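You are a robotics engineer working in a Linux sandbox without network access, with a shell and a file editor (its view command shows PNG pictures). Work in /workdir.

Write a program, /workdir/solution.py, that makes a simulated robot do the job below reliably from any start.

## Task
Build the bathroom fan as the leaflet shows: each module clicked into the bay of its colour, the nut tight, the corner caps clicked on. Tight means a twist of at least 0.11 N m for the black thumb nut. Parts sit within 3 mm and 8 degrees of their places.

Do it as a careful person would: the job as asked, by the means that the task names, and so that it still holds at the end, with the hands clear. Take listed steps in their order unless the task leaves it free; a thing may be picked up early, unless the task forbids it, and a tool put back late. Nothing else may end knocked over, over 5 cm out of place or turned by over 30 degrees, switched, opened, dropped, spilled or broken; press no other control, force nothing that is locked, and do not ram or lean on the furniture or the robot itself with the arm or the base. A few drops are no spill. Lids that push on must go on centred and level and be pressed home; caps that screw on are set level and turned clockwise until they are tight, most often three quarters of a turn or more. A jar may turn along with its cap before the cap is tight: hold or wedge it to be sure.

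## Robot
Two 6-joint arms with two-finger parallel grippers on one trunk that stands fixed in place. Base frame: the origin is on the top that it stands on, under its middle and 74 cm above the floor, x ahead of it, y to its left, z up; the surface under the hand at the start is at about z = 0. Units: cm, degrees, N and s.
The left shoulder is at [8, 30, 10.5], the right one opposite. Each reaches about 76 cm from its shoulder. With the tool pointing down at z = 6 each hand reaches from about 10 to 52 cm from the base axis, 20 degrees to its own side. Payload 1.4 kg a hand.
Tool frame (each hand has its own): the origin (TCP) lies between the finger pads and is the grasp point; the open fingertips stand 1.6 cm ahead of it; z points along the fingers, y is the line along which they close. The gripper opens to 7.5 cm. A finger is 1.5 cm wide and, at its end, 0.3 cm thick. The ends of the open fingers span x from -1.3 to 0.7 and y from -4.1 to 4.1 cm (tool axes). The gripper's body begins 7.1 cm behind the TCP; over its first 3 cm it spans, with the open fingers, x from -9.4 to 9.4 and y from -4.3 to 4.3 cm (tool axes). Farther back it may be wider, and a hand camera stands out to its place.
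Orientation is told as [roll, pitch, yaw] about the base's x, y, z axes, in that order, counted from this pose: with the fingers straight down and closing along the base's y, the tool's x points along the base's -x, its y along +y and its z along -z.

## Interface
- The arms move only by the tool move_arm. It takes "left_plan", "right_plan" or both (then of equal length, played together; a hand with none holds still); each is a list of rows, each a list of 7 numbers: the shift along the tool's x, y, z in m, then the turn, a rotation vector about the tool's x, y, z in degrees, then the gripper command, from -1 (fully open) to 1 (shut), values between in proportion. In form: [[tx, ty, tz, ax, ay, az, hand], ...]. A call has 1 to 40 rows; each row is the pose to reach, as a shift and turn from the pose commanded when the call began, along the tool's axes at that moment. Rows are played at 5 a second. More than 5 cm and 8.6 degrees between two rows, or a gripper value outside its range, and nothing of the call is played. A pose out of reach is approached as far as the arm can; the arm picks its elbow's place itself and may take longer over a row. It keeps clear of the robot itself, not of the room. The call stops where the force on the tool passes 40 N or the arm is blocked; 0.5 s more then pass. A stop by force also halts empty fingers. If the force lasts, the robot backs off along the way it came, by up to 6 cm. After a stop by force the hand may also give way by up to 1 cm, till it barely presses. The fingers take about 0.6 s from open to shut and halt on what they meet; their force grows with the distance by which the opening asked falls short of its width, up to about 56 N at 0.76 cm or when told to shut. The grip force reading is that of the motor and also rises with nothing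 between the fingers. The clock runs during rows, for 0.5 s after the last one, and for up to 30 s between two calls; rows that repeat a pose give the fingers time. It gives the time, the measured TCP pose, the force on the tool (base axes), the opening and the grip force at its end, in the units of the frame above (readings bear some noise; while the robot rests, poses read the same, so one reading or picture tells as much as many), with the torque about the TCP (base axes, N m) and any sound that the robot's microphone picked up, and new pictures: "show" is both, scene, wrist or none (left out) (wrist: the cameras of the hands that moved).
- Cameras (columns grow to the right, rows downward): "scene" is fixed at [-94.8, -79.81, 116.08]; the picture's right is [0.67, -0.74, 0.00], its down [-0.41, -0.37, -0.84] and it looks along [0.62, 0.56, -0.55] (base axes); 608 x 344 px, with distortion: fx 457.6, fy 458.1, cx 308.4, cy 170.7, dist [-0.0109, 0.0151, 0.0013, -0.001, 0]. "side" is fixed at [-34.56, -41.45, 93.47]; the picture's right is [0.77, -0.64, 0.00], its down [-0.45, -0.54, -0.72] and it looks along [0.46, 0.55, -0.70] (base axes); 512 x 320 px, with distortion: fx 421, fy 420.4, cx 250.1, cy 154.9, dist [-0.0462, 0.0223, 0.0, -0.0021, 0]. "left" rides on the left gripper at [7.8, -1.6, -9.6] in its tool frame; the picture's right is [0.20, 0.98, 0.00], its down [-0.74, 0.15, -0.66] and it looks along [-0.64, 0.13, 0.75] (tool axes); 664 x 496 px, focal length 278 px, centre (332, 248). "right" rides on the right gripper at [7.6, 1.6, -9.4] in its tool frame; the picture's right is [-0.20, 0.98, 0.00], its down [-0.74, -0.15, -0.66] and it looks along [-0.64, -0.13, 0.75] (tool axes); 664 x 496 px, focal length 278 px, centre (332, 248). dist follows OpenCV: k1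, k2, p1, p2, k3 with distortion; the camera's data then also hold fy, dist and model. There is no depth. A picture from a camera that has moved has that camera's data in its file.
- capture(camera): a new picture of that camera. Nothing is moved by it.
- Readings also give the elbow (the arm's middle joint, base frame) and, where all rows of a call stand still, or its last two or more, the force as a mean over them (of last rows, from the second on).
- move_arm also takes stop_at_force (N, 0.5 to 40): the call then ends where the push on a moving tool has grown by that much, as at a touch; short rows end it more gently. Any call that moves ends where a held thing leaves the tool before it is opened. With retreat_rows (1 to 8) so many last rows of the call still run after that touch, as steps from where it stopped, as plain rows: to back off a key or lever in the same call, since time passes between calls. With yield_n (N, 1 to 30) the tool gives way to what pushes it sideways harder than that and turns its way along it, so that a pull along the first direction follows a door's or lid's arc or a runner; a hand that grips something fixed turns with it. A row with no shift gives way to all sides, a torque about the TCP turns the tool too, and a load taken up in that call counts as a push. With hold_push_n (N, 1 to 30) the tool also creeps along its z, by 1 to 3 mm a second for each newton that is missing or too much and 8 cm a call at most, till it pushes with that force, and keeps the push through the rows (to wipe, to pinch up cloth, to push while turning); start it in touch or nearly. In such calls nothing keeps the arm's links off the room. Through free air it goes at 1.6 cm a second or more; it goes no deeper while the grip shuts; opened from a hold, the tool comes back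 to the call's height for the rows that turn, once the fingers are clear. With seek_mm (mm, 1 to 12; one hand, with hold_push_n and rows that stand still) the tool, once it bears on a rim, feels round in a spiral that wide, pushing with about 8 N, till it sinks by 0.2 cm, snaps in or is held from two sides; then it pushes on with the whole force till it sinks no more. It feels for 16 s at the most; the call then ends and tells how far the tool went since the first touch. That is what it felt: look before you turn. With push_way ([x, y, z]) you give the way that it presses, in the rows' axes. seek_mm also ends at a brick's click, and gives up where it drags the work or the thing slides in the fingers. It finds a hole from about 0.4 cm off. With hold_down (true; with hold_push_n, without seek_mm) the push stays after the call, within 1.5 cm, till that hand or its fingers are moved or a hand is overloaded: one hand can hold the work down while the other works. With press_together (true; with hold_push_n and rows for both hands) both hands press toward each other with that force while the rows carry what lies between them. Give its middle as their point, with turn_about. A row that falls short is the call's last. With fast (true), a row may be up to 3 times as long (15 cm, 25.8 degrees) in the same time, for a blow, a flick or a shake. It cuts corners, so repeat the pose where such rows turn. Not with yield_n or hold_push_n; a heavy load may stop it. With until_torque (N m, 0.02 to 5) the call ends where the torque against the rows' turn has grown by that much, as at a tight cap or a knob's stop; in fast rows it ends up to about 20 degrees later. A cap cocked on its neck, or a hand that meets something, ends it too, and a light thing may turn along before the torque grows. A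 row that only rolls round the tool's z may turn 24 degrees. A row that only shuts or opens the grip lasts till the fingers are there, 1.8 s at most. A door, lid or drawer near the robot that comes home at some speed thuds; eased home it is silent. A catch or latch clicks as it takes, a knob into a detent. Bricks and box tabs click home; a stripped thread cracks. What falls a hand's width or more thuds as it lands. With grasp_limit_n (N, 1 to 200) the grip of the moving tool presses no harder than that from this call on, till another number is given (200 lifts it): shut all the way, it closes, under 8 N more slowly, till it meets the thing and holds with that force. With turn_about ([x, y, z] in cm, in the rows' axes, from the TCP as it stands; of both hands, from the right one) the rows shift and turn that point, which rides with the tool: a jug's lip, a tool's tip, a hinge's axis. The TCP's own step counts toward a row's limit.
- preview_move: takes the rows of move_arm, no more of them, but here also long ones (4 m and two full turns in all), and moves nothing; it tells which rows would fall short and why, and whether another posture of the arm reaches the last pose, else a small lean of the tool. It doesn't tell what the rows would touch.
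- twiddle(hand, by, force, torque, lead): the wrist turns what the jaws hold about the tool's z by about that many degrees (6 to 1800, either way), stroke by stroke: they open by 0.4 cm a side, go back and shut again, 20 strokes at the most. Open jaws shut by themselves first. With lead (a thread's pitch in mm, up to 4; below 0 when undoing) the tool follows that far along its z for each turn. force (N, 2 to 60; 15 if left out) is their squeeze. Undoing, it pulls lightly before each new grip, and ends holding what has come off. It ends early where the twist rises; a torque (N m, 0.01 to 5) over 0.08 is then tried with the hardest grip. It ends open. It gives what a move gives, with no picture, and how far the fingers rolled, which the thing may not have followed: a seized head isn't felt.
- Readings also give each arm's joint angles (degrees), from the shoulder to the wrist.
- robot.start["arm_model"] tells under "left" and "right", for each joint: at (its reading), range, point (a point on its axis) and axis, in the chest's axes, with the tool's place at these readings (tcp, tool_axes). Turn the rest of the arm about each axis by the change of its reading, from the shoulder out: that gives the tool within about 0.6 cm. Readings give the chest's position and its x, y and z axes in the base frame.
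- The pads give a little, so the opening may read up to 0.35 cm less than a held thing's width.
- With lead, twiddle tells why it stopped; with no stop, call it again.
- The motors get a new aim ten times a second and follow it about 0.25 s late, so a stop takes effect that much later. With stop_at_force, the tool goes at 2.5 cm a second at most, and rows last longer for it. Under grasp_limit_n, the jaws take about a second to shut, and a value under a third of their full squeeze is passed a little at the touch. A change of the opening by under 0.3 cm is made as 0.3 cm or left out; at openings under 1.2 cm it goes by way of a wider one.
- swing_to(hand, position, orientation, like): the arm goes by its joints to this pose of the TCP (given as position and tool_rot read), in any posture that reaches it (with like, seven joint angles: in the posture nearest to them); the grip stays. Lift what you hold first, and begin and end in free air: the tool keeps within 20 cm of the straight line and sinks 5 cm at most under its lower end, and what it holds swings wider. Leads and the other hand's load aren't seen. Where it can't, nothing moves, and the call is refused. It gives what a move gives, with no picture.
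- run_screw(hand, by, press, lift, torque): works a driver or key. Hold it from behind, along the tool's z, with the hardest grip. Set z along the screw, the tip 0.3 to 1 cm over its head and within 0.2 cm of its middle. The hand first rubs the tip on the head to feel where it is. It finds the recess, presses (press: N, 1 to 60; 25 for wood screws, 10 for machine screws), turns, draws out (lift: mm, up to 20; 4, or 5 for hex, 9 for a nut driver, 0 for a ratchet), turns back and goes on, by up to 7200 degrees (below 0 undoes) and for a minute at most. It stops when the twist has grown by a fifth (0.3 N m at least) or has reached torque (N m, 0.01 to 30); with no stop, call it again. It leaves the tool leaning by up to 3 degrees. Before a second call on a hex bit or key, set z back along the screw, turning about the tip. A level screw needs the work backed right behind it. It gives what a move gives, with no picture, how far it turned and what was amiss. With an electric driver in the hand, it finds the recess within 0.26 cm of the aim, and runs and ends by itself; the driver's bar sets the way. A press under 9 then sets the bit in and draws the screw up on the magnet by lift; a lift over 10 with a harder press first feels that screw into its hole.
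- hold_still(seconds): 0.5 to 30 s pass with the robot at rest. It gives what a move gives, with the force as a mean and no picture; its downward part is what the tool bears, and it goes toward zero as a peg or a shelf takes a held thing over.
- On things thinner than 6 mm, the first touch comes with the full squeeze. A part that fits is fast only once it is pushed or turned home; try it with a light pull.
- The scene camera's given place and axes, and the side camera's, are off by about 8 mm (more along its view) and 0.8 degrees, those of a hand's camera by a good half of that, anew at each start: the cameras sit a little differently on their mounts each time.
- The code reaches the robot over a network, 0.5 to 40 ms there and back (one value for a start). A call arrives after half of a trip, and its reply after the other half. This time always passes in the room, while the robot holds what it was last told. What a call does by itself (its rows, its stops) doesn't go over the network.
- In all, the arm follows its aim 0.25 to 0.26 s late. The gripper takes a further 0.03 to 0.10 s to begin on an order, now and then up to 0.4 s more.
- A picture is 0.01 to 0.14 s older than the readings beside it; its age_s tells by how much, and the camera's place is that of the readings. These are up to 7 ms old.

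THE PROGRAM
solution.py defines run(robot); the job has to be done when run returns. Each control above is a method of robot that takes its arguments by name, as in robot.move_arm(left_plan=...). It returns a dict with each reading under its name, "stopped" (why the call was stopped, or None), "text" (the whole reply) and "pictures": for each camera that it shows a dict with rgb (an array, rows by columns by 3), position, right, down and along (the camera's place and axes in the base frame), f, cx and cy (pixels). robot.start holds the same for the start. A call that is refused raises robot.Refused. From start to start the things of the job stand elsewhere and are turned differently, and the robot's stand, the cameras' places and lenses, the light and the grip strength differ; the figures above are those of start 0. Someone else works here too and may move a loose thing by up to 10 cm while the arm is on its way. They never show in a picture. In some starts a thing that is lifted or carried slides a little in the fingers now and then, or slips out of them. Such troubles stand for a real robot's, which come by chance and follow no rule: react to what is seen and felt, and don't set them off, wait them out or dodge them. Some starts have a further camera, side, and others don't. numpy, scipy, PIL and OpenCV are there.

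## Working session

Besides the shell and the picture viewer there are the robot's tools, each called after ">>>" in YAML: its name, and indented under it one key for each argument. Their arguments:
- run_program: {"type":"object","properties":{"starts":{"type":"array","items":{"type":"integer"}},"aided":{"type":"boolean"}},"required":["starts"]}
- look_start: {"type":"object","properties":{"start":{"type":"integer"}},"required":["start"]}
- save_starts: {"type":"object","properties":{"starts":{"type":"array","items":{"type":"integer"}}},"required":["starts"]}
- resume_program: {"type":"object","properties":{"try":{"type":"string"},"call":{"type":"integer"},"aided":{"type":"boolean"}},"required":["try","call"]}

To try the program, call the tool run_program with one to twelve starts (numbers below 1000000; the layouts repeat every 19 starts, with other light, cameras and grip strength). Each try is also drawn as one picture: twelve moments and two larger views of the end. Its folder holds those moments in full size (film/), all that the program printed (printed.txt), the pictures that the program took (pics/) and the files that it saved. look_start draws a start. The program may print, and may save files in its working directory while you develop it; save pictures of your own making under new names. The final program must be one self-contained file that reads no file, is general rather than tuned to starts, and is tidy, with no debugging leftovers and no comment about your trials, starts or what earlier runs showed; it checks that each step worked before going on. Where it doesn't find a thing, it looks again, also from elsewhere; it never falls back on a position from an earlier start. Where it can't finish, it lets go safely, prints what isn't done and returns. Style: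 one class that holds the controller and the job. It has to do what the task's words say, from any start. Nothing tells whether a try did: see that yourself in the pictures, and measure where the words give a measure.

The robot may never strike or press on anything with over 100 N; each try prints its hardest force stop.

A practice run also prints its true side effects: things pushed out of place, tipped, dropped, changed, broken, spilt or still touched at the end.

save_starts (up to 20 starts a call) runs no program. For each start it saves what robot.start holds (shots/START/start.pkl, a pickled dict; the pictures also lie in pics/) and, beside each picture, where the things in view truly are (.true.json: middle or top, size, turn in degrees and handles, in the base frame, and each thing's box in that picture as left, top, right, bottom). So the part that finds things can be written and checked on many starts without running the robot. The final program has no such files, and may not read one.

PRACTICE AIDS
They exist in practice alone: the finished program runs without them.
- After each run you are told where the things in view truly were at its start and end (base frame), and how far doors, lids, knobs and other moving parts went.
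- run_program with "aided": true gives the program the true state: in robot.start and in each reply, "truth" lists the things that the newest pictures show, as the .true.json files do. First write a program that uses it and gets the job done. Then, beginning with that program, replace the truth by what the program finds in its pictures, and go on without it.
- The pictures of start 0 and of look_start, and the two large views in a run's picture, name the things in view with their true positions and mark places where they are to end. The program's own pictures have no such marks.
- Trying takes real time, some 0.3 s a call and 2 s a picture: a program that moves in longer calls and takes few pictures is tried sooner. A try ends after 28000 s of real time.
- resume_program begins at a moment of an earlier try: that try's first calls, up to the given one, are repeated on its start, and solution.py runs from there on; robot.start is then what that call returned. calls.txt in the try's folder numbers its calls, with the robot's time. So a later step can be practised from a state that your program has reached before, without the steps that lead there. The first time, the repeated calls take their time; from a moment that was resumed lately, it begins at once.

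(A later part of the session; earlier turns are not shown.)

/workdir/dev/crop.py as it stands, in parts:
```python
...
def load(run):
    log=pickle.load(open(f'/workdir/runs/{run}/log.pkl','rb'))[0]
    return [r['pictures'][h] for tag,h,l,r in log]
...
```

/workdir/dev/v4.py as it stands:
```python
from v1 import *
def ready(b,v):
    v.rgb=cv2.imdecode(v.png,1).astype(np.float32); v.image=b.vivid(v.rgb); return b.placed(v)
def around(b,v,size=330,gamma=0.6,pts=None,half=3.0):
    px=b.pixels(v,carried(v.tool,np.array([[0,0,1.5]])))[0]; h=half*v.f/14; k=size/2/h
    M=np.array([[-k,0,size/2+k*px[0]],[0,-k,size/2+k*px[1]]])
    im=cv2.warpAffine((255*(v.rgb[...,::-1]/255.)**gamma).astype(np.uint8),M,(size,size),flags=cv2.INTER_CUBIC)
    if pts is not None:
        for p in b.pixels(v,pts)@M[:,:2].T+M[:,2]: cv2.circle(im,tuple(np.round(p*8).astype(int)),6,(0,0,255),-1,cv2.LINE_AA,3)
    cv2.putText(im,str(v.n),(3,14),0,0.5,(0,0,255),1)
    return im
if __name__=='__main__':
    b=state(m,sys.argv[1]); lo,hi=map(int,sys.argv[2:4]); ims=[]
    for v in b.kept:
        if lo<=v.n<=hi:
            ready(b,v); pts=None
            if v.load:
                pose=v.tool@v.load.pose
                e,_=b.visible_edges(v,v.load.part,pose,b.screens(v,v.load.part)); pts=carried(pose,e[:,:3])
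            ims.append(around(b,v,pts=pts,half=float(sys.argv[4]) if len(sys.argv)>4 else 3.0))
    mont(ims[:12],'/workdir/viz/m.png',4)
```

View /workdir/viz/m.png

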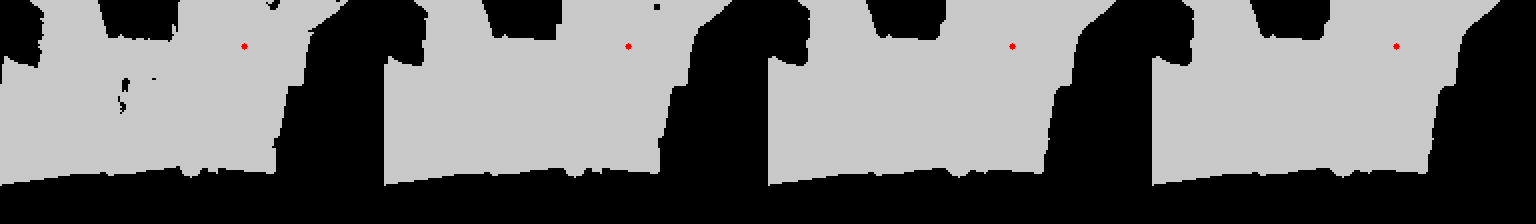

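```bash
cd /workdir/dev; python3 - <<'EOF'
from v4 import *
run='039_start136'
log=pickle.load(open(f'/workdir/runs/{run}/log.pkl','rb'))
for n,(name,kw,r) in enumerate(log):
    if isinstance(r,dict) and name=='move_arm' and 'right_plan' in kw and n<425:
        t=[t['centre'] for t in r.get('truth') or [] if t['name']=='fan carton']
        print(n,r['clock'],len(kw['right_plan']),r['right_position'],r['right_tool_rot'],r['right_force'],t,'heard' in r['text'] and r['text'].partition('heard:')[2][:20])
EOF
```

```text
6 8.2 7 [28.33, -25.27, 30.98] [0.1, -38.8, 11.3] [0.1, 1.2, -0.3] [[52.0, -26.9, 8.5]] False
34 79.7 8 [37.75, -10.76, 14.99] [-28.1, -21.4, 54.7] [0.3, -0.1, 1.1] [[52.0, -26.9, 8.5]] False
36 85.8 10 [7.9, -6.11, 19.45] [-3.5, -18.5, 43.3] [0.1, 0.1, 0.0] [] False
38 88.6 6 [19.1, -1.69, 7.99] [3.5, -11.5, 9.9] [-0.2, 1.3, 2.5] [[52.0, -26.9, 8.5]] False
40 93.7 5 [27.15, -6.47, 19.93] [-2.6, -20.1, 7.7] [-1.7, -2.8, -3.2] [[52.0, -26.9, 8.5]] False
42 99.5 8 [18.97, 15.78, 19.98] [25.2, -11.9, 27.1] [-2.2, -5.2, -3.3] [] False
44 104.5 13 [28.61, -24.93, 31.15] [0.5, -39.5, 12.0] [0.1, 0.7, 1.3] [[52.0, -26.9, 8.5]] False
380 1247.8 15 [29.51, -35.05, 19.29] [6.2, -19.3, -85.1] [0.1, 0.6, 0.8] [[52.0, -26.9, 8.5]] False
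381 1248.8 2 [29.23, -35.88, 18.44] [5.3, -19.4, -91.5] [0.0, -0.5, 2.0] [[52.0, -26.9, 8.5]] False
383 1254.2 13 [26.7, 5.98, 20.88] [16.1, -10.2, -28.0] [1.3, 1.9, -0.5] [[52.0, -26.9, 8.5]] False
385 1259.9 5 [19.71, 11.44, 18.72] [27.6, -18.2, -16.2] [1.3, 2.4, 2.1] [] False
387 1265.8 8 [43.35, -0.05, 16.99] [18.9, -1.2, -34.4] [-4.3, -3.5, -3.3] [[52.0, -26.9, 8.5]] False
389 1273.9 12 [6.53, -0.32, 19.93] [11.5, -3.1, 34.9] [0.7, 2.5, 2.5] [] False
391 1281.6 7 [18.76, 15.96, 20.0] [25.2, -12.1, 27.5] [-2.8, -4.0, -2.8] [] False
393 1290.1 6 [35.85, 7.53, 17.37] [9.7, -22.2, 23.7] [-4.2, -4.3, -3.5] [[52.0, -26.9, 8.5]] False
395 1297.8 11 [46.6, -28.51, 18.88] [-11.0, -18.0, -4.9] [1.2, 0.7, -0.2] [[54.0, -36.9, 8.5]] False
397 1305.0 14 [28.28, 5.19, 18.1] [0.2, -18.0, 86.8] [2.8, 3.9, 4.0] [] False
398 1307.0 7 [13.68, 11.92, 17.19] [3.1, -23.3, 122.3] [0.8, 3.0, 1.7] [] False
400 1313.6 10 [3.55, -10.41, 17.99] [-5.0, -18.5, 160.0] [-1.2, 2.9, 2.7] [] False
402 1321.6 14 [27.06, 3.69, 24.32] [-5.7, -27.3, 68.0] [-4.0, -5.6, -6.1] [] False
403 1324.2 9 [47.26, 1.1, 22.18] [6.9, -37.0, 8.7] [-1.6, -0.3, -0.6] [[54.0, -36.9, 8.5]] False
405 1332.5 14 [29.65, -35.51, 19.98] [7.9, -13.1, -76.9] [2.6, 0.1, 1.8] [[54.0, -36.9, 8.5]] False
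407 1339.4 14 [19.68, -2.46, 17.87] [11.1, -0.8, 16.2] [-2.9, -3.5, -2.9] [] False
408 1341.2 6 [5.9, 3.26, 16.54] [14.8, 2.2, 49.9] [0.2, -1.4, -0.4] [] False
410 1348.6 11 [40.14, 11.19, 22.38] [25.1, -31.4, -7.7] [-3.8, -5.1, -2.9] [] False
412 1355.4 8 [38.65, 16.61, 15.19] [30.5, 6.7, -25.0] [4.2, 5.0, 2.7] [] False
414 1364.0 16 [45.06, -36.47, 19.06] [2.0, -27.8, -65.6] [3.9, -0.5, 2.6] [] False
416 1371.2 13 [28.62, -25.36, 30.97] [-0.1, -39.3, 11.2] [0.6, -0.4, 2.2] [] False
```

```bash
cd /workdir; wc -l src/*; cat src/a_head.py src/a_init.py src/b_arm.py
```

```text
   209 src/a_head.py
    12 src/a_init.py
   365 src/b_arm.py
   400 src/c_see.py
    85 src/d_chart.py
   277 src/e_find.py
   529 src/f_job.py
     3 src/g_run.py
  1880 total
"""Builds the bathroom fan: motor, impeller, nut, four modules, grille, four caps.

Lengths are in cm, angles in degrees and forces in N. A pose is a 4 x 4 matrix. A twist is a shift and
a rotation vector along the world's axes. A part's origin is the middle of its underside. A posture is
the six joint angles as the motors read them, signed alike for both arms.
"""
import itertools
import re
from types import SimpleNamespace as Record

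import cv2
import numpy as np
from scipy.linalg import block_diag
from scipy.spatial import ConvexHull
from scipy.spatial.transform import Rotation

# The robot.
UPPER_ARM, FOREARM, WRIST, TOOL = 26.4, (-6.0, 24.5), 7.4, (4.4, 0.0, 16.63)
STIFFNESS = np.array([80.0, 80.0, 80.0, 10.0, 10.0, 10.0])      # N m per radian
FRICTION = 1.5                                                  # what the stiff joints lose of a push
FULL_OPENING = 7.5
FINGERS_DOWN = np.diag([-1.0, 1.0, -1.0, 1.0])
FINGER_FRONT = np.array([[0.65, 0.25, 1.55], [0.68, 0.72, -1.13], [0.68, 2.25, -4.8]])
FINGER_BACK = np.array([[-0.62, 0.0, 1.5], [-2.2, 0.0, -0.5], [-2.95, 0.0, -2.5], [-3.95, 0.0, -5.0]])
# Balls (x, y, z, radius) that cover a finger, counted from its pad, and the rest of the hand.
FINGER_BALLS = np.array(
    [[0.45, 0.12, 1.35, 0.22], [-0.45, 0.12, 1.3, 0.22], [0.35, 0.2, 0.5, 0.35], [-1.15, 0.2, 0.4, 0.35],
     [0.25, 0.3, -0.5, 0.45], [-1.9, 0.25, -0.55, 0.45], [0.1, 0.5, -1.9, 0.6], [-2.8, 0.3, -1.35, 0.5],
     [-3.6, 0.35, -2.15, 0.6], [-0.2, 0.8, -3.5, 0.95], [-4.85, 0.5, -3.3, 0.75], [-6.3, 0.7, -4.45, 0.9],
     [-0.3, 1.3, -5.4, 1.25], [-3.0, 1.2, -5.4, 1.25], [-5.6, 1.2, -5.6, 1.25], [-8.5, 1.3, -5.7, 1.25]])
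HAND_BALLS = np.array(
    [[x, y, -7.8, 1.5] for x in (-1.0, -4.4, -7.8) for y in (-3.3, 0.0, 3.3)]
    + [[-4.4, 0.0, -11.2, 3.2], [-4.4, 0.0, -14.5, 3.2], [3.0, 0.0, -11.0, 1.6]])
CAMERA_SIZE = 2.3
# Balls on the links: (number of the joint that carries it, x, y, z, radius).
LINK_BALLS = np.array(
    [[1, 0, 0, 8, 3.4], [1, 0, 0, 14, 3.4], [1, 0, 0, 20, 3.6], [2, 0, 0, 0, 4.6], [2, -5.5, 0, 6, 3.8],
     [2, -6, 0, 12, 3.2], [2, -6, 0, 18, 3.2], [2, -6, 0, 24.5, 3.9], [3, 3.5, 0, -3, 3.0],
     [3, 5.5, 0, -7.4, 3.2], [3, 0, 0, -7.4, 3.2]])
# The mast as blocks (x, y, heading, half x, half y, radius, top).
MAST = [(0, 0, 0, 0, 0, 4.5, 5.0), (-0.5, 0, 0, 0, 0, 2.4, 12.0), (-3.0, 0, 0, 0, 0, 2.6, 22.0), (-7.5, 0, 0, 0, 0, 4.0, 70.0)]
# Balls that the robot keeps its hands out of: at the mast's foot, along an arm's base, and on its first links.
FOOT_BALLS = np.array([[-1.0, 0, 2.0, 4.9], [0.5, 0, 3.2, 4.9], [0, 0, 8.5, 3.3]])
BASE_BALLS = np.array([[0.55, y, -6.3, 3.92] for y in np.linspace(-7.6, 7.6, 11)])
ROOT_BALLS = np.array([[0, 1.6, 0, 0.1, 5.2], [1, 0.6, 0, 27, 6.3]] + [[1, 1 - z / 10, 0, z, 4.15] for z in range(3, 23, 3)])
# What is unknown about an arm: base shift and tilt, joint offsets, sag, camera shift and turn.
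ARM_DOUBT = np.array([2.0, 2.0, 1.0, 0.4, 0.4] + [1.0, 1.5, 1.5, 3.0, 2.5, 2.0] + [0.5] * 3
                     + [0.35] * 3 + [0.35] * 3)
HOME_DOUBT = 0.3                                                # how well the TCP is read at the start
JOINT_PLAY = np.array([0.17, 0.1, 0.12, 0.18, 0.22, 0.22])

# The map of the table: its corner, its cells along x and y, and their size; the chart has cells of 1 cm.
MAP_CORNER, MAP_SHAPE, CELL = np.array([-36.0, -96.0]), (448, 768), 0.25
CHART = MAP_CORNER + np.moveaxis(np.indices(np.array(MAP_SHAPE) // 4), 0, -1)
LEVELS, TALLEST = (0.0, 3.0, 9.0, 18.0), 28.0
# From the logarithms of red, green and blue to brightness, greenness and warmth.
TINTS = np.array([[1 / 3, 1 / 3, 1 / 3], [-0.5, 1, -0.5], [0.5, 0, -0.5]])

# The fan. "half" and "radius" give a part's outline, "nip" the height of the fingertips on it, "entry" and "seat" the
# heights of its underside as it meets its opening and when home, "folds" the number of ways round that it fits, and
# "stir" and "swivel" how widely it is worked in.
PLATE, WELL, BAY_WALL, PIN_TOP, CUP_RIM, PIN = 7.4, 4.6, 7.9, 10.8, 3.6, 6.59
CORNERS = np.array([[-1, -1], [1, -1], [1, 1], [-1, 1]])
BAYS = {"blue": (6.12, 0.0), "black": (-6.12, 0.0), "orange": (0.0, -6.12), "green": (0.0, 6.12)}
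ROUND = dict(half=(0, 0), folds=12, stir=0.5, swivel=0.0, nudge=(0.3, 0.3, 0), clicks=False)
MODULE = dict(radius=0.0, top=1.7, nip=0.75, entry=7.9, seat=7.4,
              folds=2, stir=0.5, swivel=3.0, nudge=(0.25, 0.25, 0), clicks=True)
KINDS = {
    "motor": Record(**dict(ROUND, radius=2.06, top=3.6, nip=2.5, entry=3.5, seat=1.8, folds=2, swivel=5.0, nudge=(0, 0, 12))),
    "impeller": Record(**dict(ROUND, radius=1.61, top=2.4, nip=1.5, entry=9.0, seat=5.5)),
    "nut": Record(**dict(ROUND, radius=1.1, top=1.4, nip=0.4, entry=9.0, seat=8.5, stir=0.8)),
    "blue": Record(half=(0.9, 1.2), **MODULE),
    "black": Record(half=(0.9, 1.45), **MODULE),
    "orange": Record(half=(1.6, 0.9), **MODULE),
    "green": Record(half=(2.1, 0.9), **MODULE),
    "grille": Record(**dict(ROUND, radius=1.95, top=3.8, nip=2.65, entry=9.0, seat=7.6, folds=4, swivel=1.5)),
    "cap": Record(**dict(ROUND, radius=0.8, top=1.4, nip=0.4, entry=10.8, seat=9.8, clicks=True)),
}
# Where a part is tried, one after the other, in units of its "nudge" along x and y and about z.
NUDGES = np.array([[0, 0, 0], [1, 0, 1], [-1, 0, -1], [0, 1, 2], [0, -1, -2]])
NUT_HOME, NUT_PITCH, NUT_TORQUE = 7.9, 0.1, 0.18
GRILLE_FACE, SHAFT_TOP, COPPER_BAND = 2.3, 7.2, (1.11, 2.465)
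LUG = Record(middle=2.21, half=np.array([0.2, 0.2]), top=1.5)
BAY_COLOURS = {"blue": (0.12, 0.3, 0.6), "black": (0.08, 0.08, 0.08), "orange": (1.0, 0.5, 0.1), "green": (0.15, 0.48, 0.15)}
# A loose part's colours, the telling one first, the radius within which they prevail, and that of its shadow.
LOOKS = {"motor": ("grey orange black", 2.0, 4.0), "impeller": ("grey", 3.6, 5.0), "grille": ("white black", 7.5, 11.5),
         "nut": ("black", 1.0, 2.0), "cap": ("grey", 0.7, 1.6), "black": ("black grey", 1.2, 2.6),
         "blue": ("blue grey", 1.2, 2.4), "orange": ("orange grey", 1.2, 2.6), "green": ("green grey", 1.3, 3.0)}
STEPS = ([(kind, (0, 0)) for kind in ("motor", "impeller", "nut")] + list(BAYS.items()) + [("grille", (0, 0))]
         + [("cap", place) for place in PIN * CORNERS])
# Upright blocks (x, y, half x, half y, radius, top) that make up a thing.
BLOCKS = {name: [(0, 0, *kind.half, kind.radius, kind.top)] for name, kind in KINDS.items()}
BLOCKS["motor"] += [(0, 0, 0, 0, 0.35, SHAFT_TOP)]
BLOCKS["impeller"] += [(0, 0, 0, 0, 4.3, 1.4)]
BLOCKS["grille"] += [(0, 0, 8, 8, 0, GRILLE_FACE)]
BLOCKS["housing"] = ([(0, 0, 8, 8, 0, PLATE), (0, 0, 9, 9, 0, 1.1), (0, 0, 12, 1.5, 0, 0.6)]
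                     + [(*xy, 1.9, 1.9, 0, PLATE) for xy in 6.85 * CORNERS]
                     + [(*xy, 0, 0, 0.8, 9.3) for xy in PIN * CORNERS]
                     + [(*xy, 0, 0, 0.4, PIN_TOP) for xy in PIN * CORNERS])


def shift(x=0.0, y=0.0, z=0.0):
    """The pose, or array of poses, that shifts by so much."""
    way = np.stack(np.broadcast_arrays(x, y, z), -1)
    pose = np.tile(np.eye(4), way.shape[:-1] + (1, 1))
    pose[..., :3, 3] = way
    return pose


def turn(axis, degrees):
    """The pose, or array of poses, that turns about the axis "x", "y" or "z"."""
    angle = np.radians(degrees)
    i, j = {"x": (1, 2), "y": (2, 0), "z": (0, 1)}[axis]
    pose = np.tile(np.eye(4), np.shape(angle) + (1, 1))
    pose[..., i, i] = pose[..., j, j] = np.cos(angle)
    pose[..., j, i], pose[..., i, j] = np.sin(angle), -np.sin(angle)
    return pose


def carried(pose, points):
    """The points as a pose, or each of an array of poses, carries them."""
    return points @ np.swapaxes(pose[..., :3, :3], -1, -2) + pose[..., None, :3, 3]


def twisted(pose, twist):
    """The pose shifted, and turned about its own origin."""
    result = pose.copy()
    result[:3, :3] = Rotation.from_rotvec(twist[3:], degrees=True).as_matrix() @ pose[:3, :3]
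    result[:3, 3] += twist[:3]
    return result


def twist_between(start, end):
    spin = Rotation.from_matrix(end[:3, :3] @ start[:3, :3].T).as_rotvec(degrees=True)
    return np.r_[end[:3, 3] - start[:3, 3], spin]


def hinge_twists(axes, pivots, point):
    """As columns, the twists at a point for one degree about each of these axes."""
    return np.vstack([np.radians(np.cross(axes, point - pivots)).T, np.transpose(axes)])


def heading(pose):
    return np.degrees(np.arctan2(pose[1, 0], pose[0, 0]))


def slant(pose):
    return np.degrees(np.arccos(np.clip(pose[2, 2], -1, 1)))


def upright(pose):
    return shift(*pose[:3, 3]) @ turn("z", heading(pose))


def grid(*axes):
    """All combinations of the values, as one flat array for each axis."""
    return [values.ravel() for values in np.meshgrid(*axes, indexing="ij")]


def span(reach, step):
    """Evenly spaced values from -reach to reach, zero among them."""
    count = int(np.ceil(reach / step))
    return np.linspace(-reach, reach, 2 * count + 1)


def line(start, end, count, sign=0, trim=0.15):
    """Edge samples (point, tangent, sign); the sign is 1 where it is brighter to the edge's right."""
    start, way = np.array(start, float), np.subtract(end, start)
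    points = start + way * np.linspace(trim, 1 - trim, count)[:, None]
    return np.hstack([points, np.tile(np.r_[way / np.linalg.norm(way), sign], (count, 1))])


def arc(centre, radius, count, sign=0, middle=0.0, reach=np.pi):
    """Edge samples on a level circle, anticlockwise, within so many radians of a direction."""
    angle = middle + reach * ((2 * np.arange(count) + 1) / count - 1)
    outward = np.stack([np.cos(angle), np.sin(angle), np.zeros(count)], 1)
    return np.hstack([centre + radius * outward, np.cross([0, 0, 1], outward), np.full((count, 1), sign)])


def sides(centre, half, z):
    """The four sides of a level rectangle, anticlockwise, as (start, end, outward normal)."""
    for a, b in zip(CORNERS, np.roll(CORNERS, -1, 0)):
        yield np.r_[centre + a * half, z], np.r_[centre + b * half, z], np.r_[(a + b) / 2, 0]


def block_corners(block, bottom=0.0):
    x, y, half_x, half_y, radius, top = block
    outline = arc([x, y, 0], radius, 16)[:, :2] if radius else [x, y] + CORNERS * [half_x, half_y]
    return np.array([[*point, z] for point in outline for z in (bottom, top)])


def disc(radius):
    """A round kernel of that radius in cells."""
    return np.uint8(np.hypot(*np.meshgrid(*[span(np.ceil(radius), 1)] * 2)) <= radius)


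def hull_planes(points):
    return np.unique(ConvexHull(points).equations.round(5), axis=0)


class FanBuilder:
    """The controller of both arms and the job."""

    class Stuck(Exception):
        """The job can't go on."""

    class Setback(Exception):
        """A step has failed and may be tried again."""

    def __init__(self, robot):
        self.robot = robot
        self.estimate = np.zeros(3 + 2 * len(ARM_DOUBT))
        self.covariance = np.diag(np.r_[[1e3] * 3, ARM_DOUBT ** 2, ARM_DOUBT ** 2])
        self.sightings, self.surveys, self.leads, self.twists, self.clicked = [], [], [], [], False
        self.housing = Record(kind="housing", pose=None, fitted=False, seat=np.eye(4))
        self.parts = [Record(kind=kind, pose=None, fitted=False, moves=0, tried=[], seat=shift(*place, KINDS[kind].seat))
                      for kind, place in STEPS]
        self.arms = [self.describe_arm(name, number) for number, name in enumerate(("left", "right"))]
        self.table = np.zeros(CHART.shape[:2], bool)
        self.curiosity = np.max([np.linalg.norm(CHART - arm.base[:2, 3], axis=2) < 62 for arm in self.arms], 0) * 1.0
        self.margins, self.worker = None, self.arms[0]
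    # ------------------------------------------------------------------ the arms' geometry

    def describe_arm(self, name, number):
        start = self.robot.start
        model, chest = start["arm_model"][name], np.array(start["chest position"])
        side = 1 if name == "left" else -1
        signs = np.array([-side, 1, 1, 1, side, side])
        limits = (np.delete(model["range"], 2, 0) - np.array([0, 0, 0, 0, 90, 0])[:, None]) * signs[:, None]
        arm = Record(name=name, side=side, limits=np.sort(limits, 1), grip=-1.0, load=None,
                     base=shift(*(chest + [*model["point"][0][:2], 0]).round(1)), trim=np.zeros(6),
                     unknowns=slice(3 + number * len(ARM_DOUBT), 3 + (number + 1) * len(ARM_DOUBT)),
                     fingers=[], table_tint=None, known=False, adrift=True)
        picture = start["pictures"][name]
        arm.mount = np.linalg.inv(self.read_pose(arm, start)) @ self.stated_camera(picture)
        self.take_readings(arm, start)
        arm.command = arm.home = arm.parked = arm.posture
        arm.lookouts = self.lookouts(arm)
        return arm

    @staticmethod
    def stated_camera(picture):
        pose = shift(*picture["position"])
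        axes = np.transpose([picture["right"], picture["down"], picture["along"]])
        pose[:3, :3] = Rotation.from_matrix(axes).as_matrix()
        return pose

    @staticmethod
    def read_pose(arm, reply):
        roll, pitch, yaw = reply[arm.name + "_tool_rot"]
        return (shift(*reply[arm.name + "_position"]) @ turn("z", yaw) @ turn("y", pitch) @ turn("x", roll)
                @ FINGERS_DOWN)

    def take_readings(self, arm, reply):
        arm.posture = self.joints_for(np.linalg.inv(arm.base) @ self.read_pose(arm, reply))
        arm.width = reply[arm.name + "_width"]
        arm.stance = dict(position=reply[arm.name + "_position"], orientation=reply[arm.name + "_tool_rot"],
                          like=reply[arm.name + "_joint angles"])
        for sound in re.findall("snap|click|pop", reply["text"].partition("heard:")[2]):
            self.clicked = sound != "pop"

    @staticmethod
    def chain(base, angles):
        """The frames of the six joints and of the tool."""
        a = np.moveaxis(angles, -1, 0)
        frames = [base @ turn("z", a[0])]
        for step in (shift(x=2.0) @ turn("y", a[1]), shift(z=UPPER_ARM) @ turn("y", a[2]),
                     shift(FOREARM[0], 0, FOREARM[1]) @ turn("y", a[3] - 180),
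                     shift(z=-WRIST) @ turn("x", a[4]), turn("z", a[5]), FINGERS_DOWN @ shift(*TOOL)):
            frames.append(frames[-1] @ step)
        return frames

    @staticmethod
    def joints_for(pose):
        """The joint angles for tool poses told from the arm's base; NaN beyond its reach."""
        wrist = pose[..., :3, 3] - pose[..., :3, :3] @ TOOL
        bearing = np.degrees(np.arctan2(wrist[..., 1], wrist[..., 0]))
        rest = turn("z", -bearing) @ pose @ FINGERS_DOWN
        pitch = np.arctan2(rest[..., 0, 2], rest[..., 2, 2])
        out = np.hypot(wrist[..., 0], wrist[..., 1]) - 2.0 + WRIST * np.sin(pitch)
        up = wrist[..., 2] + WRIST * np.cos(pitch)
< truncated lines 292-338 >
...6]
        axes = [frame[:3, k] for frame, k in zip(frames, (2, 1, 1, 1, 0, 2))]
        return hinge_twists(axes, np.array([frame[:3, 3] for frame in frames]), point)

    def bearing(self, arm, point):
        return np.degrees(np.arctan2(point[1] - arm.base[1, 3], point[0] - arm.base[0, 3]))

    def other(self, arm):
        return self.arms[self.arms[0] is arm]

    # ------------------------------------------------------------------ moving

    def play(self, arm, postures, look=False):
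        """Sends the arm through the postures, one a row, and gives the last reply."""
        postures = np.vstack([self.in_rows(arm, leg, 4.8) for leg in zip([arm.command, *postures], postures)])
        while len(postures):
            rows = np.linalg.inv(self.chain(arm.base, arm.command)[-1]) @ self.chain(arm.base, postures[:40])[-1]
            spins = Rotation.from_matrix(rows[:, :3, :3]).as_rotvec(degrees=True)
            count = max(1, int(np.cumprod(np.linalg.norm(spins, axis=1) < 100).sum()))
            plan = np.c_[rows[:, :3, 3] / 100, spins, np.full(len(rows), arm.grip)][:count]
            last = count == len(postures)
            reply = self.robot.move_arm(**{arm.name + "_plan": plan.tolist()},
                                        show="wrist" if look and last else "none")
            self.take_readings(arm, reply)
            arm.command, postures = postures[count - 1], postures[count:]
            reply["halted"] = bool(reply["stopped"]) or "out of reach" in reply["text"]
            if reply["halted"]:
                self.realign(arm)
                break
        return reply

    def realign(self, arm):
        """Makes the commanded pose known again, as the pose that the arm is in."""
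        arm.command, arm.adrift = arm.posture, False
        try:
            self.take_readings(arm, self.robot.swing_to(hand=arm.name, **arm.stance))
        except self.robot.Refused:
            arm.adrift = True

    def in_rows(self, arm, path, stride=4.0):
        """The path through these postures cut into rows of at most that stride (one, or one for each leg)."""
        path = np.array(path)
        poses = self.chain(arm.base, path)[-1]
        far = np.linalg.norm(np.diff(poses[:, :3, 3], axis=0), axis=1)
        spin = np.degrees(Rotation.from_matrix(poses[1:, :3, :3] @ np.swapaxes(poses[:-1, :3, :3], 1, 2)).magnitude())
        swing = np.abs(np.diff(path, axis=0)).max(1)
        time = np.r_[0, np.cumsum(np.max([far, spin * 0.58, swing * 0.45], 0) / stride + 1e-6)]
        marks = np.linspace(0, time[-1], int(np.ceil(time[-1])) + 1)[1:]
        return list(np.stack([np.interp(marks, time, joint) for joint in path.T], 1))

    def straight(self, arm, start, end):
        """Postures along the straight line between two postures' tool poses."""
        first = self.tool(arm, start)
        twist = twist_between(first, self.tool(arm, end))
        path = self.posture_for(arm, np.array([twisted(first, twist * k) for k in np.linspace(0, 1, 9)]))
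        path = np.where(np.isnan(path), np.linspace(start, end, 9), path)
        return self.within_limits(arm, path)

    @staticmethod
    def within_limits(arm, postures):
        return np.clip(postures, arm.limits[:, 0] + 2.2, arm.limits[:, 1] - 2.2)

    def quiver(self, arm, posture, point):
        """A small rocking about a point that stirs every joint, and so frees it of its friction."""
        jacobian = self.jacobian(arm, posture, point)
        options = np.array([(1, *signs) for signs in itertools.product((1, -1), repeat=5)]) * [.8, 1, 1, 1, 1, 1]
        best = options[np.argmin(np.linalg.norm(options @ jacobian[:3].T, axis=1))]
        return best - np.linalg.pinv(jacobian[:3]) @ jacobian[:3] @ best

    def glide(self, arm, pose, stride=1.5, rocks=0, look=False):
        """Takes the tool straight to a pose; with rocks, it dies down there so that friction leaves no error."""
        goal = self.posture_for(arm, pose)
        if self.leeway(arm, goal) < -3:
            raise self.Setback("a pose is out of reach")
        goal = self.within_limits(arm, goal + arm.trim)
        rows = self.in_rows(arm, [arm.command, *self.straight(arm, arm.command, goal)], stride)
        quiver = self.quiver(arm, goal, pose[:3, 3] + pose[:3, 2])
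        rows += [goal + quiver * 1.4 * (1 - k / rocks) * (-1) ** k for k in range(rocks)] + [goal]
        reply = self.play(arm, self.within_limits(arm, np.array(rows)), look)
        if rocks and not reply["halted"]:
            lag = goal - arm.posture
            if np.abs(lag).max() < 1.2:
                arm.trim += 0.5 * (lag - arm.trim)
        return reply

    def set_opening(self, arm, width):
        arm.grip = float(np.clip(1 - 2 * width / FULL_OPENING, -1, 1))
        return self.play(arm, [arm.command] * 2)

    # ------------------------------------------------------------------ keeping clear

    def obstacles(self, without=()):
        """Rows of (x, y, heading, half x, half y, radius, top) for all that is known to stand on the table."""
        rows = MAST + [(*self.true_base(arm)[:2, 3], 0, *size) for arm in self.arms for size in ((3.6, 10, 0, 0.3), (0, 0, 3.8, 5))]
        for thing in self.parts + [self.housing]:
            if thing.pose is not None and not any(thing is other for other in without):
                for x, y, *size, top in BLOCKS[thing.kind]:
                    centre = thing.pose @ [x, y, top, 1]
                    rows.append((*centre[:2], heading(thing.pose), *size, centre[2]))
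        return np.array(rows)

    @staticmethod
    def block_distance(blocks, points):
        x, y, angle, half_x, half_y, radius, top = blocks.T.astype(np.float32)
        points = points.astype(np.float32)
        dx, dy = points[..., :1] - x, points[..., 1:2] - y
        cos, sin = np.cos(np.radians(angle)), np.sin(np.radians(angle))
        u, v = np.abs(dx * cos + dy * sin) - half_x, np.abs(dy * cos - dx * sin) - half_y
        beside = np.hypot(np.maximum(u, 0), np.maximum(v, 0)) + np.minimum(np.maximum(u, v), 0) - radius
        above = points[..., 2:] - top
        outside = np.hypot(np.maximum(beside, 0), np.maximum(above, 0))
        return (outside + np.minimum(np.maximum(beside, above), 0)).min(-1)

    @staticmethod
    def balls_on(frames, balls):
        """Where balls are that ride on these frames."""
        return np.concatenate([carried(frames[int(ball[0])], ball[None, 1:4]) for ball in balls], -2)

    @staticmethod
    def ball_distance(centres, sizes, points):
        return (np.linalg.norm(points[..., None, :] - centres[..., None, :, :], axis=-1) - sizes).min(-1)

    @staticmethod
    def hand_balls(arm, width):
        """Balls that cover the fingers and then the rest of the hand; the camera's is the last."""
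        finger = FINGER_BALLS + [0, width / 2, 0, 0]
        return np.vstack([finger, finger * [1, -1, 1, 1], HAND_BALLS, np.r_[arm.mount[:3, 3] - 1.1 * arm.mount[:3, 2], CAMERA_SIZE]])

    def elbow_room(self, arm, postures, width):
        """For each posture, how far it is from where the robot would hold the arm back from itself."""
        partner, hand = self.other(arm), self.hand_balls(arm, width)
        frames, partner_frames = self.chain(arm.base, postures), self.chain(partner.base, partner.parked)
        centres = np.concatenate([carried(frames[-1], hand[:, :3]), self.balls_on(frames, LINK_BALLS[5:])], 1)
        sizes = np.r_[hand[:, 3] - np.r_[[0] * 2 * len(FINGER_BALLS), [0.4] * len(HAND_BALLS), 1.5], LINK_BALLS[5:, 4] - 0.2]
        standing = np.vstack(
            [FOOT_BALLS, np.c_[self.balls_on(partner_frames, ROOT_BALLS), ROOT_BALLS[:, 4]],
             np.c_[self.balls_on(partner_frames, LINK_BALLS[4:]), LINK_BALLS[4:, 4] + 2],
             np.c_[carried(partner_frames[-1], np.array([[-4.4, 0, -11], [-1, 0, -3.5], [7, 0, -10]])), [8.5, 8.5, 6.5]]]
            + [BASE_BALLS + np.r_[each.base[:3, 3], 0] for each in self.arms])
        room = self.ball_distance(standing[:, :3], standing[:, 3], centres) - sizes
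        own = self.ball_distance(self.balls_on(frames, ROOT_BALLS), ROOT_BALLS[:, 4], centres) - sizes
        return np.minimum(room.min(1), np.delete(own, len(hand), 1).min(1))

    @staticmethod
    def load_points(kind):
        """Points on the outside of a held part."""
        points = np.vstack([block_corners(block) for block in BLOCKS[kind]])
        if kind == "grille":
            return np.vstack([points, np.stack(grid(span(8, 1.2), span(8, 1.2), [0.0]), 1)])
        return points[::3] if len(points) > 8 else points

    def clearance(self, arm, postures, width, without=(), load=None):
        """For each posture, the room that the fingers have, the rest of the arm, and all of it with its load.

        "wary" is the room left if the unexplored parts of the table were sheer walls.
        """
        frames, on_tool = self.frames(arm, postures), self.hand_balls(arm, width)
        held = np.zeros((0, 3)) if load is None else carried(load.pose, self.load_points(load.part.kind))
        centres = np.concatenate([carried(frames[-1], np.vstack([held, on_tool[:, :3]])), self.balls_on(frames, LINK_BALLS)], 1)
        sizes = np.r_[np.zeros(len(held)), on_tool[:, 3], LINK_BALLS[:, 4]]
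        sheer, sloped = self.unexplored_distance(centres)
        room = np.minimum(self.block_distance(self.obstacles(without), centres), sloped)
        if self.housing.pose is not None:
            in_well = WELL - np.linalg.norm(centres[..., :2] - self.housing.pose[:2, 3], axis=-1)
            inside = (in_well > 0) & (centres[..., 2] < PLATE + 1)
            room[inside] = np.hypot(in_well, np.maximum(centres[..., 2] - PLATE, 0))[inside]
        body = len(held) + 2 * len(FINGER_BALLS)
        off_all, own = np.minimum(room, centres[..., 2]) - sizes, self.elbow_room(arm, postures, width)
        return Record(fingers=(room - sizes)[:, len(held):body].min(1), body=off_all[:, body:].min(1), own=own,
                      all=np.minimum(off_all.min(1), own + 0.3), wary=(sheer - sizes).min(1))

    def in_plane(self, arm, out, up, least_tilt):
        """Shoulder, elbow and wrist angles for a TCP so far out and up, the hand tilted forward as need be."""
        tilts = np.asarray(least_tilt)[..., None] + np.arange(0, 75, 3)
        postures = self.joints_for(shift(np.asarray(out)[..., None], 0, np.asarray(up)[..., None] - arm.base[2, 3])
                                   @ turn("y", -tilts) @ FINGERS_DOWN)
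        postures[np.abs(postures[..., 0]) > 1] = np.nan
        first = np.argmax(self.leeway(arm, postures) > 5, -1)
        return np.take_along_axis(postures, first[..., None, None], -2)[..., 0, 1:4]

    def raised(self, arm, posture, height, reach):
        """A posture like that one with the hand at least so high and at most so far out."""
        out, _, up = self.chain(shift(z=arm.base[2, 3]), posture * [0, 1, 1, 1, 0, 0])[-1][:3, 3]
        bends = self.in_plane(arm, min(out, reach), max(up, height), (180 - posture[1:4].sum()) / 2)
        result = np.r_[posture[0], bends, posture[4:]]
        return result if self.leeway(arm, result) > 0 else posture

    def route(self, arm, goal):
        """The clearest of the short ways to a posture, in fine steps, and the room at each step."""
        start, best = arm.command, None
        width = max(arm.width, FULL_OPENING * (1 - arm.grip) / 2)
        without = [arm.load.part] if arm.load else []
        ways = [[]]
        for reach, height in itertools.product((99, 36, 26, 19), (8, 12, 16, 21, 27, 34)):
            first, last = (self.raised(arm, end, height, reach) for end in (start, goal))
            if reach == 99:
                ways.append([first, last])
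            else:
                ways.append([self.raised(arm, start, height, 99), first, last, self.raised(arm, goal, height, 99)])
        for vias in ways:
            corners = [start, *vias, goal]
            path = np.vstack([np.linspace(a, b, 2 + int(np.abs(b - a).max() / 1.8))
                              for a, b in zip(corners, corners[1:])])
            room = self.clearance(arm, path, width, without, arm.load)
            gone = np.r_[0, np.cumsum(np.abs(np.diff(path, axis=0)).max(1))]
            cost = gone[-1]
            for have, weight in ((room.all, 500), (room.wary, 12)):
                wanted = np.minimum(2.0, np.minimum(have[0] + 0.12 * gone, have[-1] + 0.12 * (gone[-1] - gone)))
                cost += weight * np.max(wanted - have)
            safe = room.all.min() > min(0.5, room.all[0] - 0.25, room.all[-1] - 0.25)
            if safe and (best is None or cost < best.cost):
                best = Record(cost=cost, path=path, room=room.all)
                if cost < gone[-1] + 20:
                    break
        return best

    def allowed(self, arm, postures):
        """Whether the robot's own check lets the arm through these postures."""
        postures = np.array(postures)[np.unique(np.linspace(0, len(postures) - 1, 40).round().astype(int))]
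        rows = np.linalg.inv(self.chain(arm.base, arm.command)[-1]) @ self.chain(arm.base, postures)[-1]
        spins = Rotation.from_matrix(rows[:, :3, :3]).as_rotvec(degrees=True)
        for last, spin in zip(spins, spins[1:]):
            if np.linalg.norm(spin - last) > 200:
                spin *= 1 - 360 / np.linalg.norm(spin)
        plan = np.c_[rows[:, :3, 3] / 100, spins, np.full(len(rows), arm.grip)]
        try:
            return "fall short" not in self.robot.preview_move(**{arm.name + "_plan": plan.tolist()})["text"]
        except self.robot.Refused:
            return True

    def travel(self, arm, goal, then=(), look=False):
        """Goes to a posture if a clear way leads there and on through the postures "then"; else gives None."""
        if arm.adrift:
            self.realign(arm)
        way = self.route(arm, goal)
        if way is None:
            return None
        rows = self.in_rows(arm, way.path, np.clip(0.6 + 0.8 * way.room[1:], 1.4, 4.0)) + [goal]
        if not self.allowed(arm, rows + list(then)):
            return None
        reply = self.play(arm, rows, look)
        if reply["halted"]:
            raise self.Setback("the arm was stopped on its way")
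        return reply

    def tuck(self, arm):
        """Draws an arm up and in, and as far to its own side as the table is known to be clear."""
        postures = np.array([np.r_[arm.home[0] + arm.side * aside, self.in_plane(arm, out, 31.0, 0.0), 0, 0]
                             for aside, out in ((90, 20.0), (60, 23.0), (45, 20.0), (30, 19.0), (15, 19.0), (0, 23.0))])
        clear = self.clearance(arm, postures, FULL_OPENING).wary > 2
        for posture in np.vstack([postures[clear], postures[-1:]]):
            if np.abs(posture - arm.command).max() < 1 or self.travel(arm, posture):
                break
        arm.parked = arm.command

    def engage(self, arm):
        """Makes room for an arm's work."""
        self.tuck(self.other(arm))
        self.worker = arm
```

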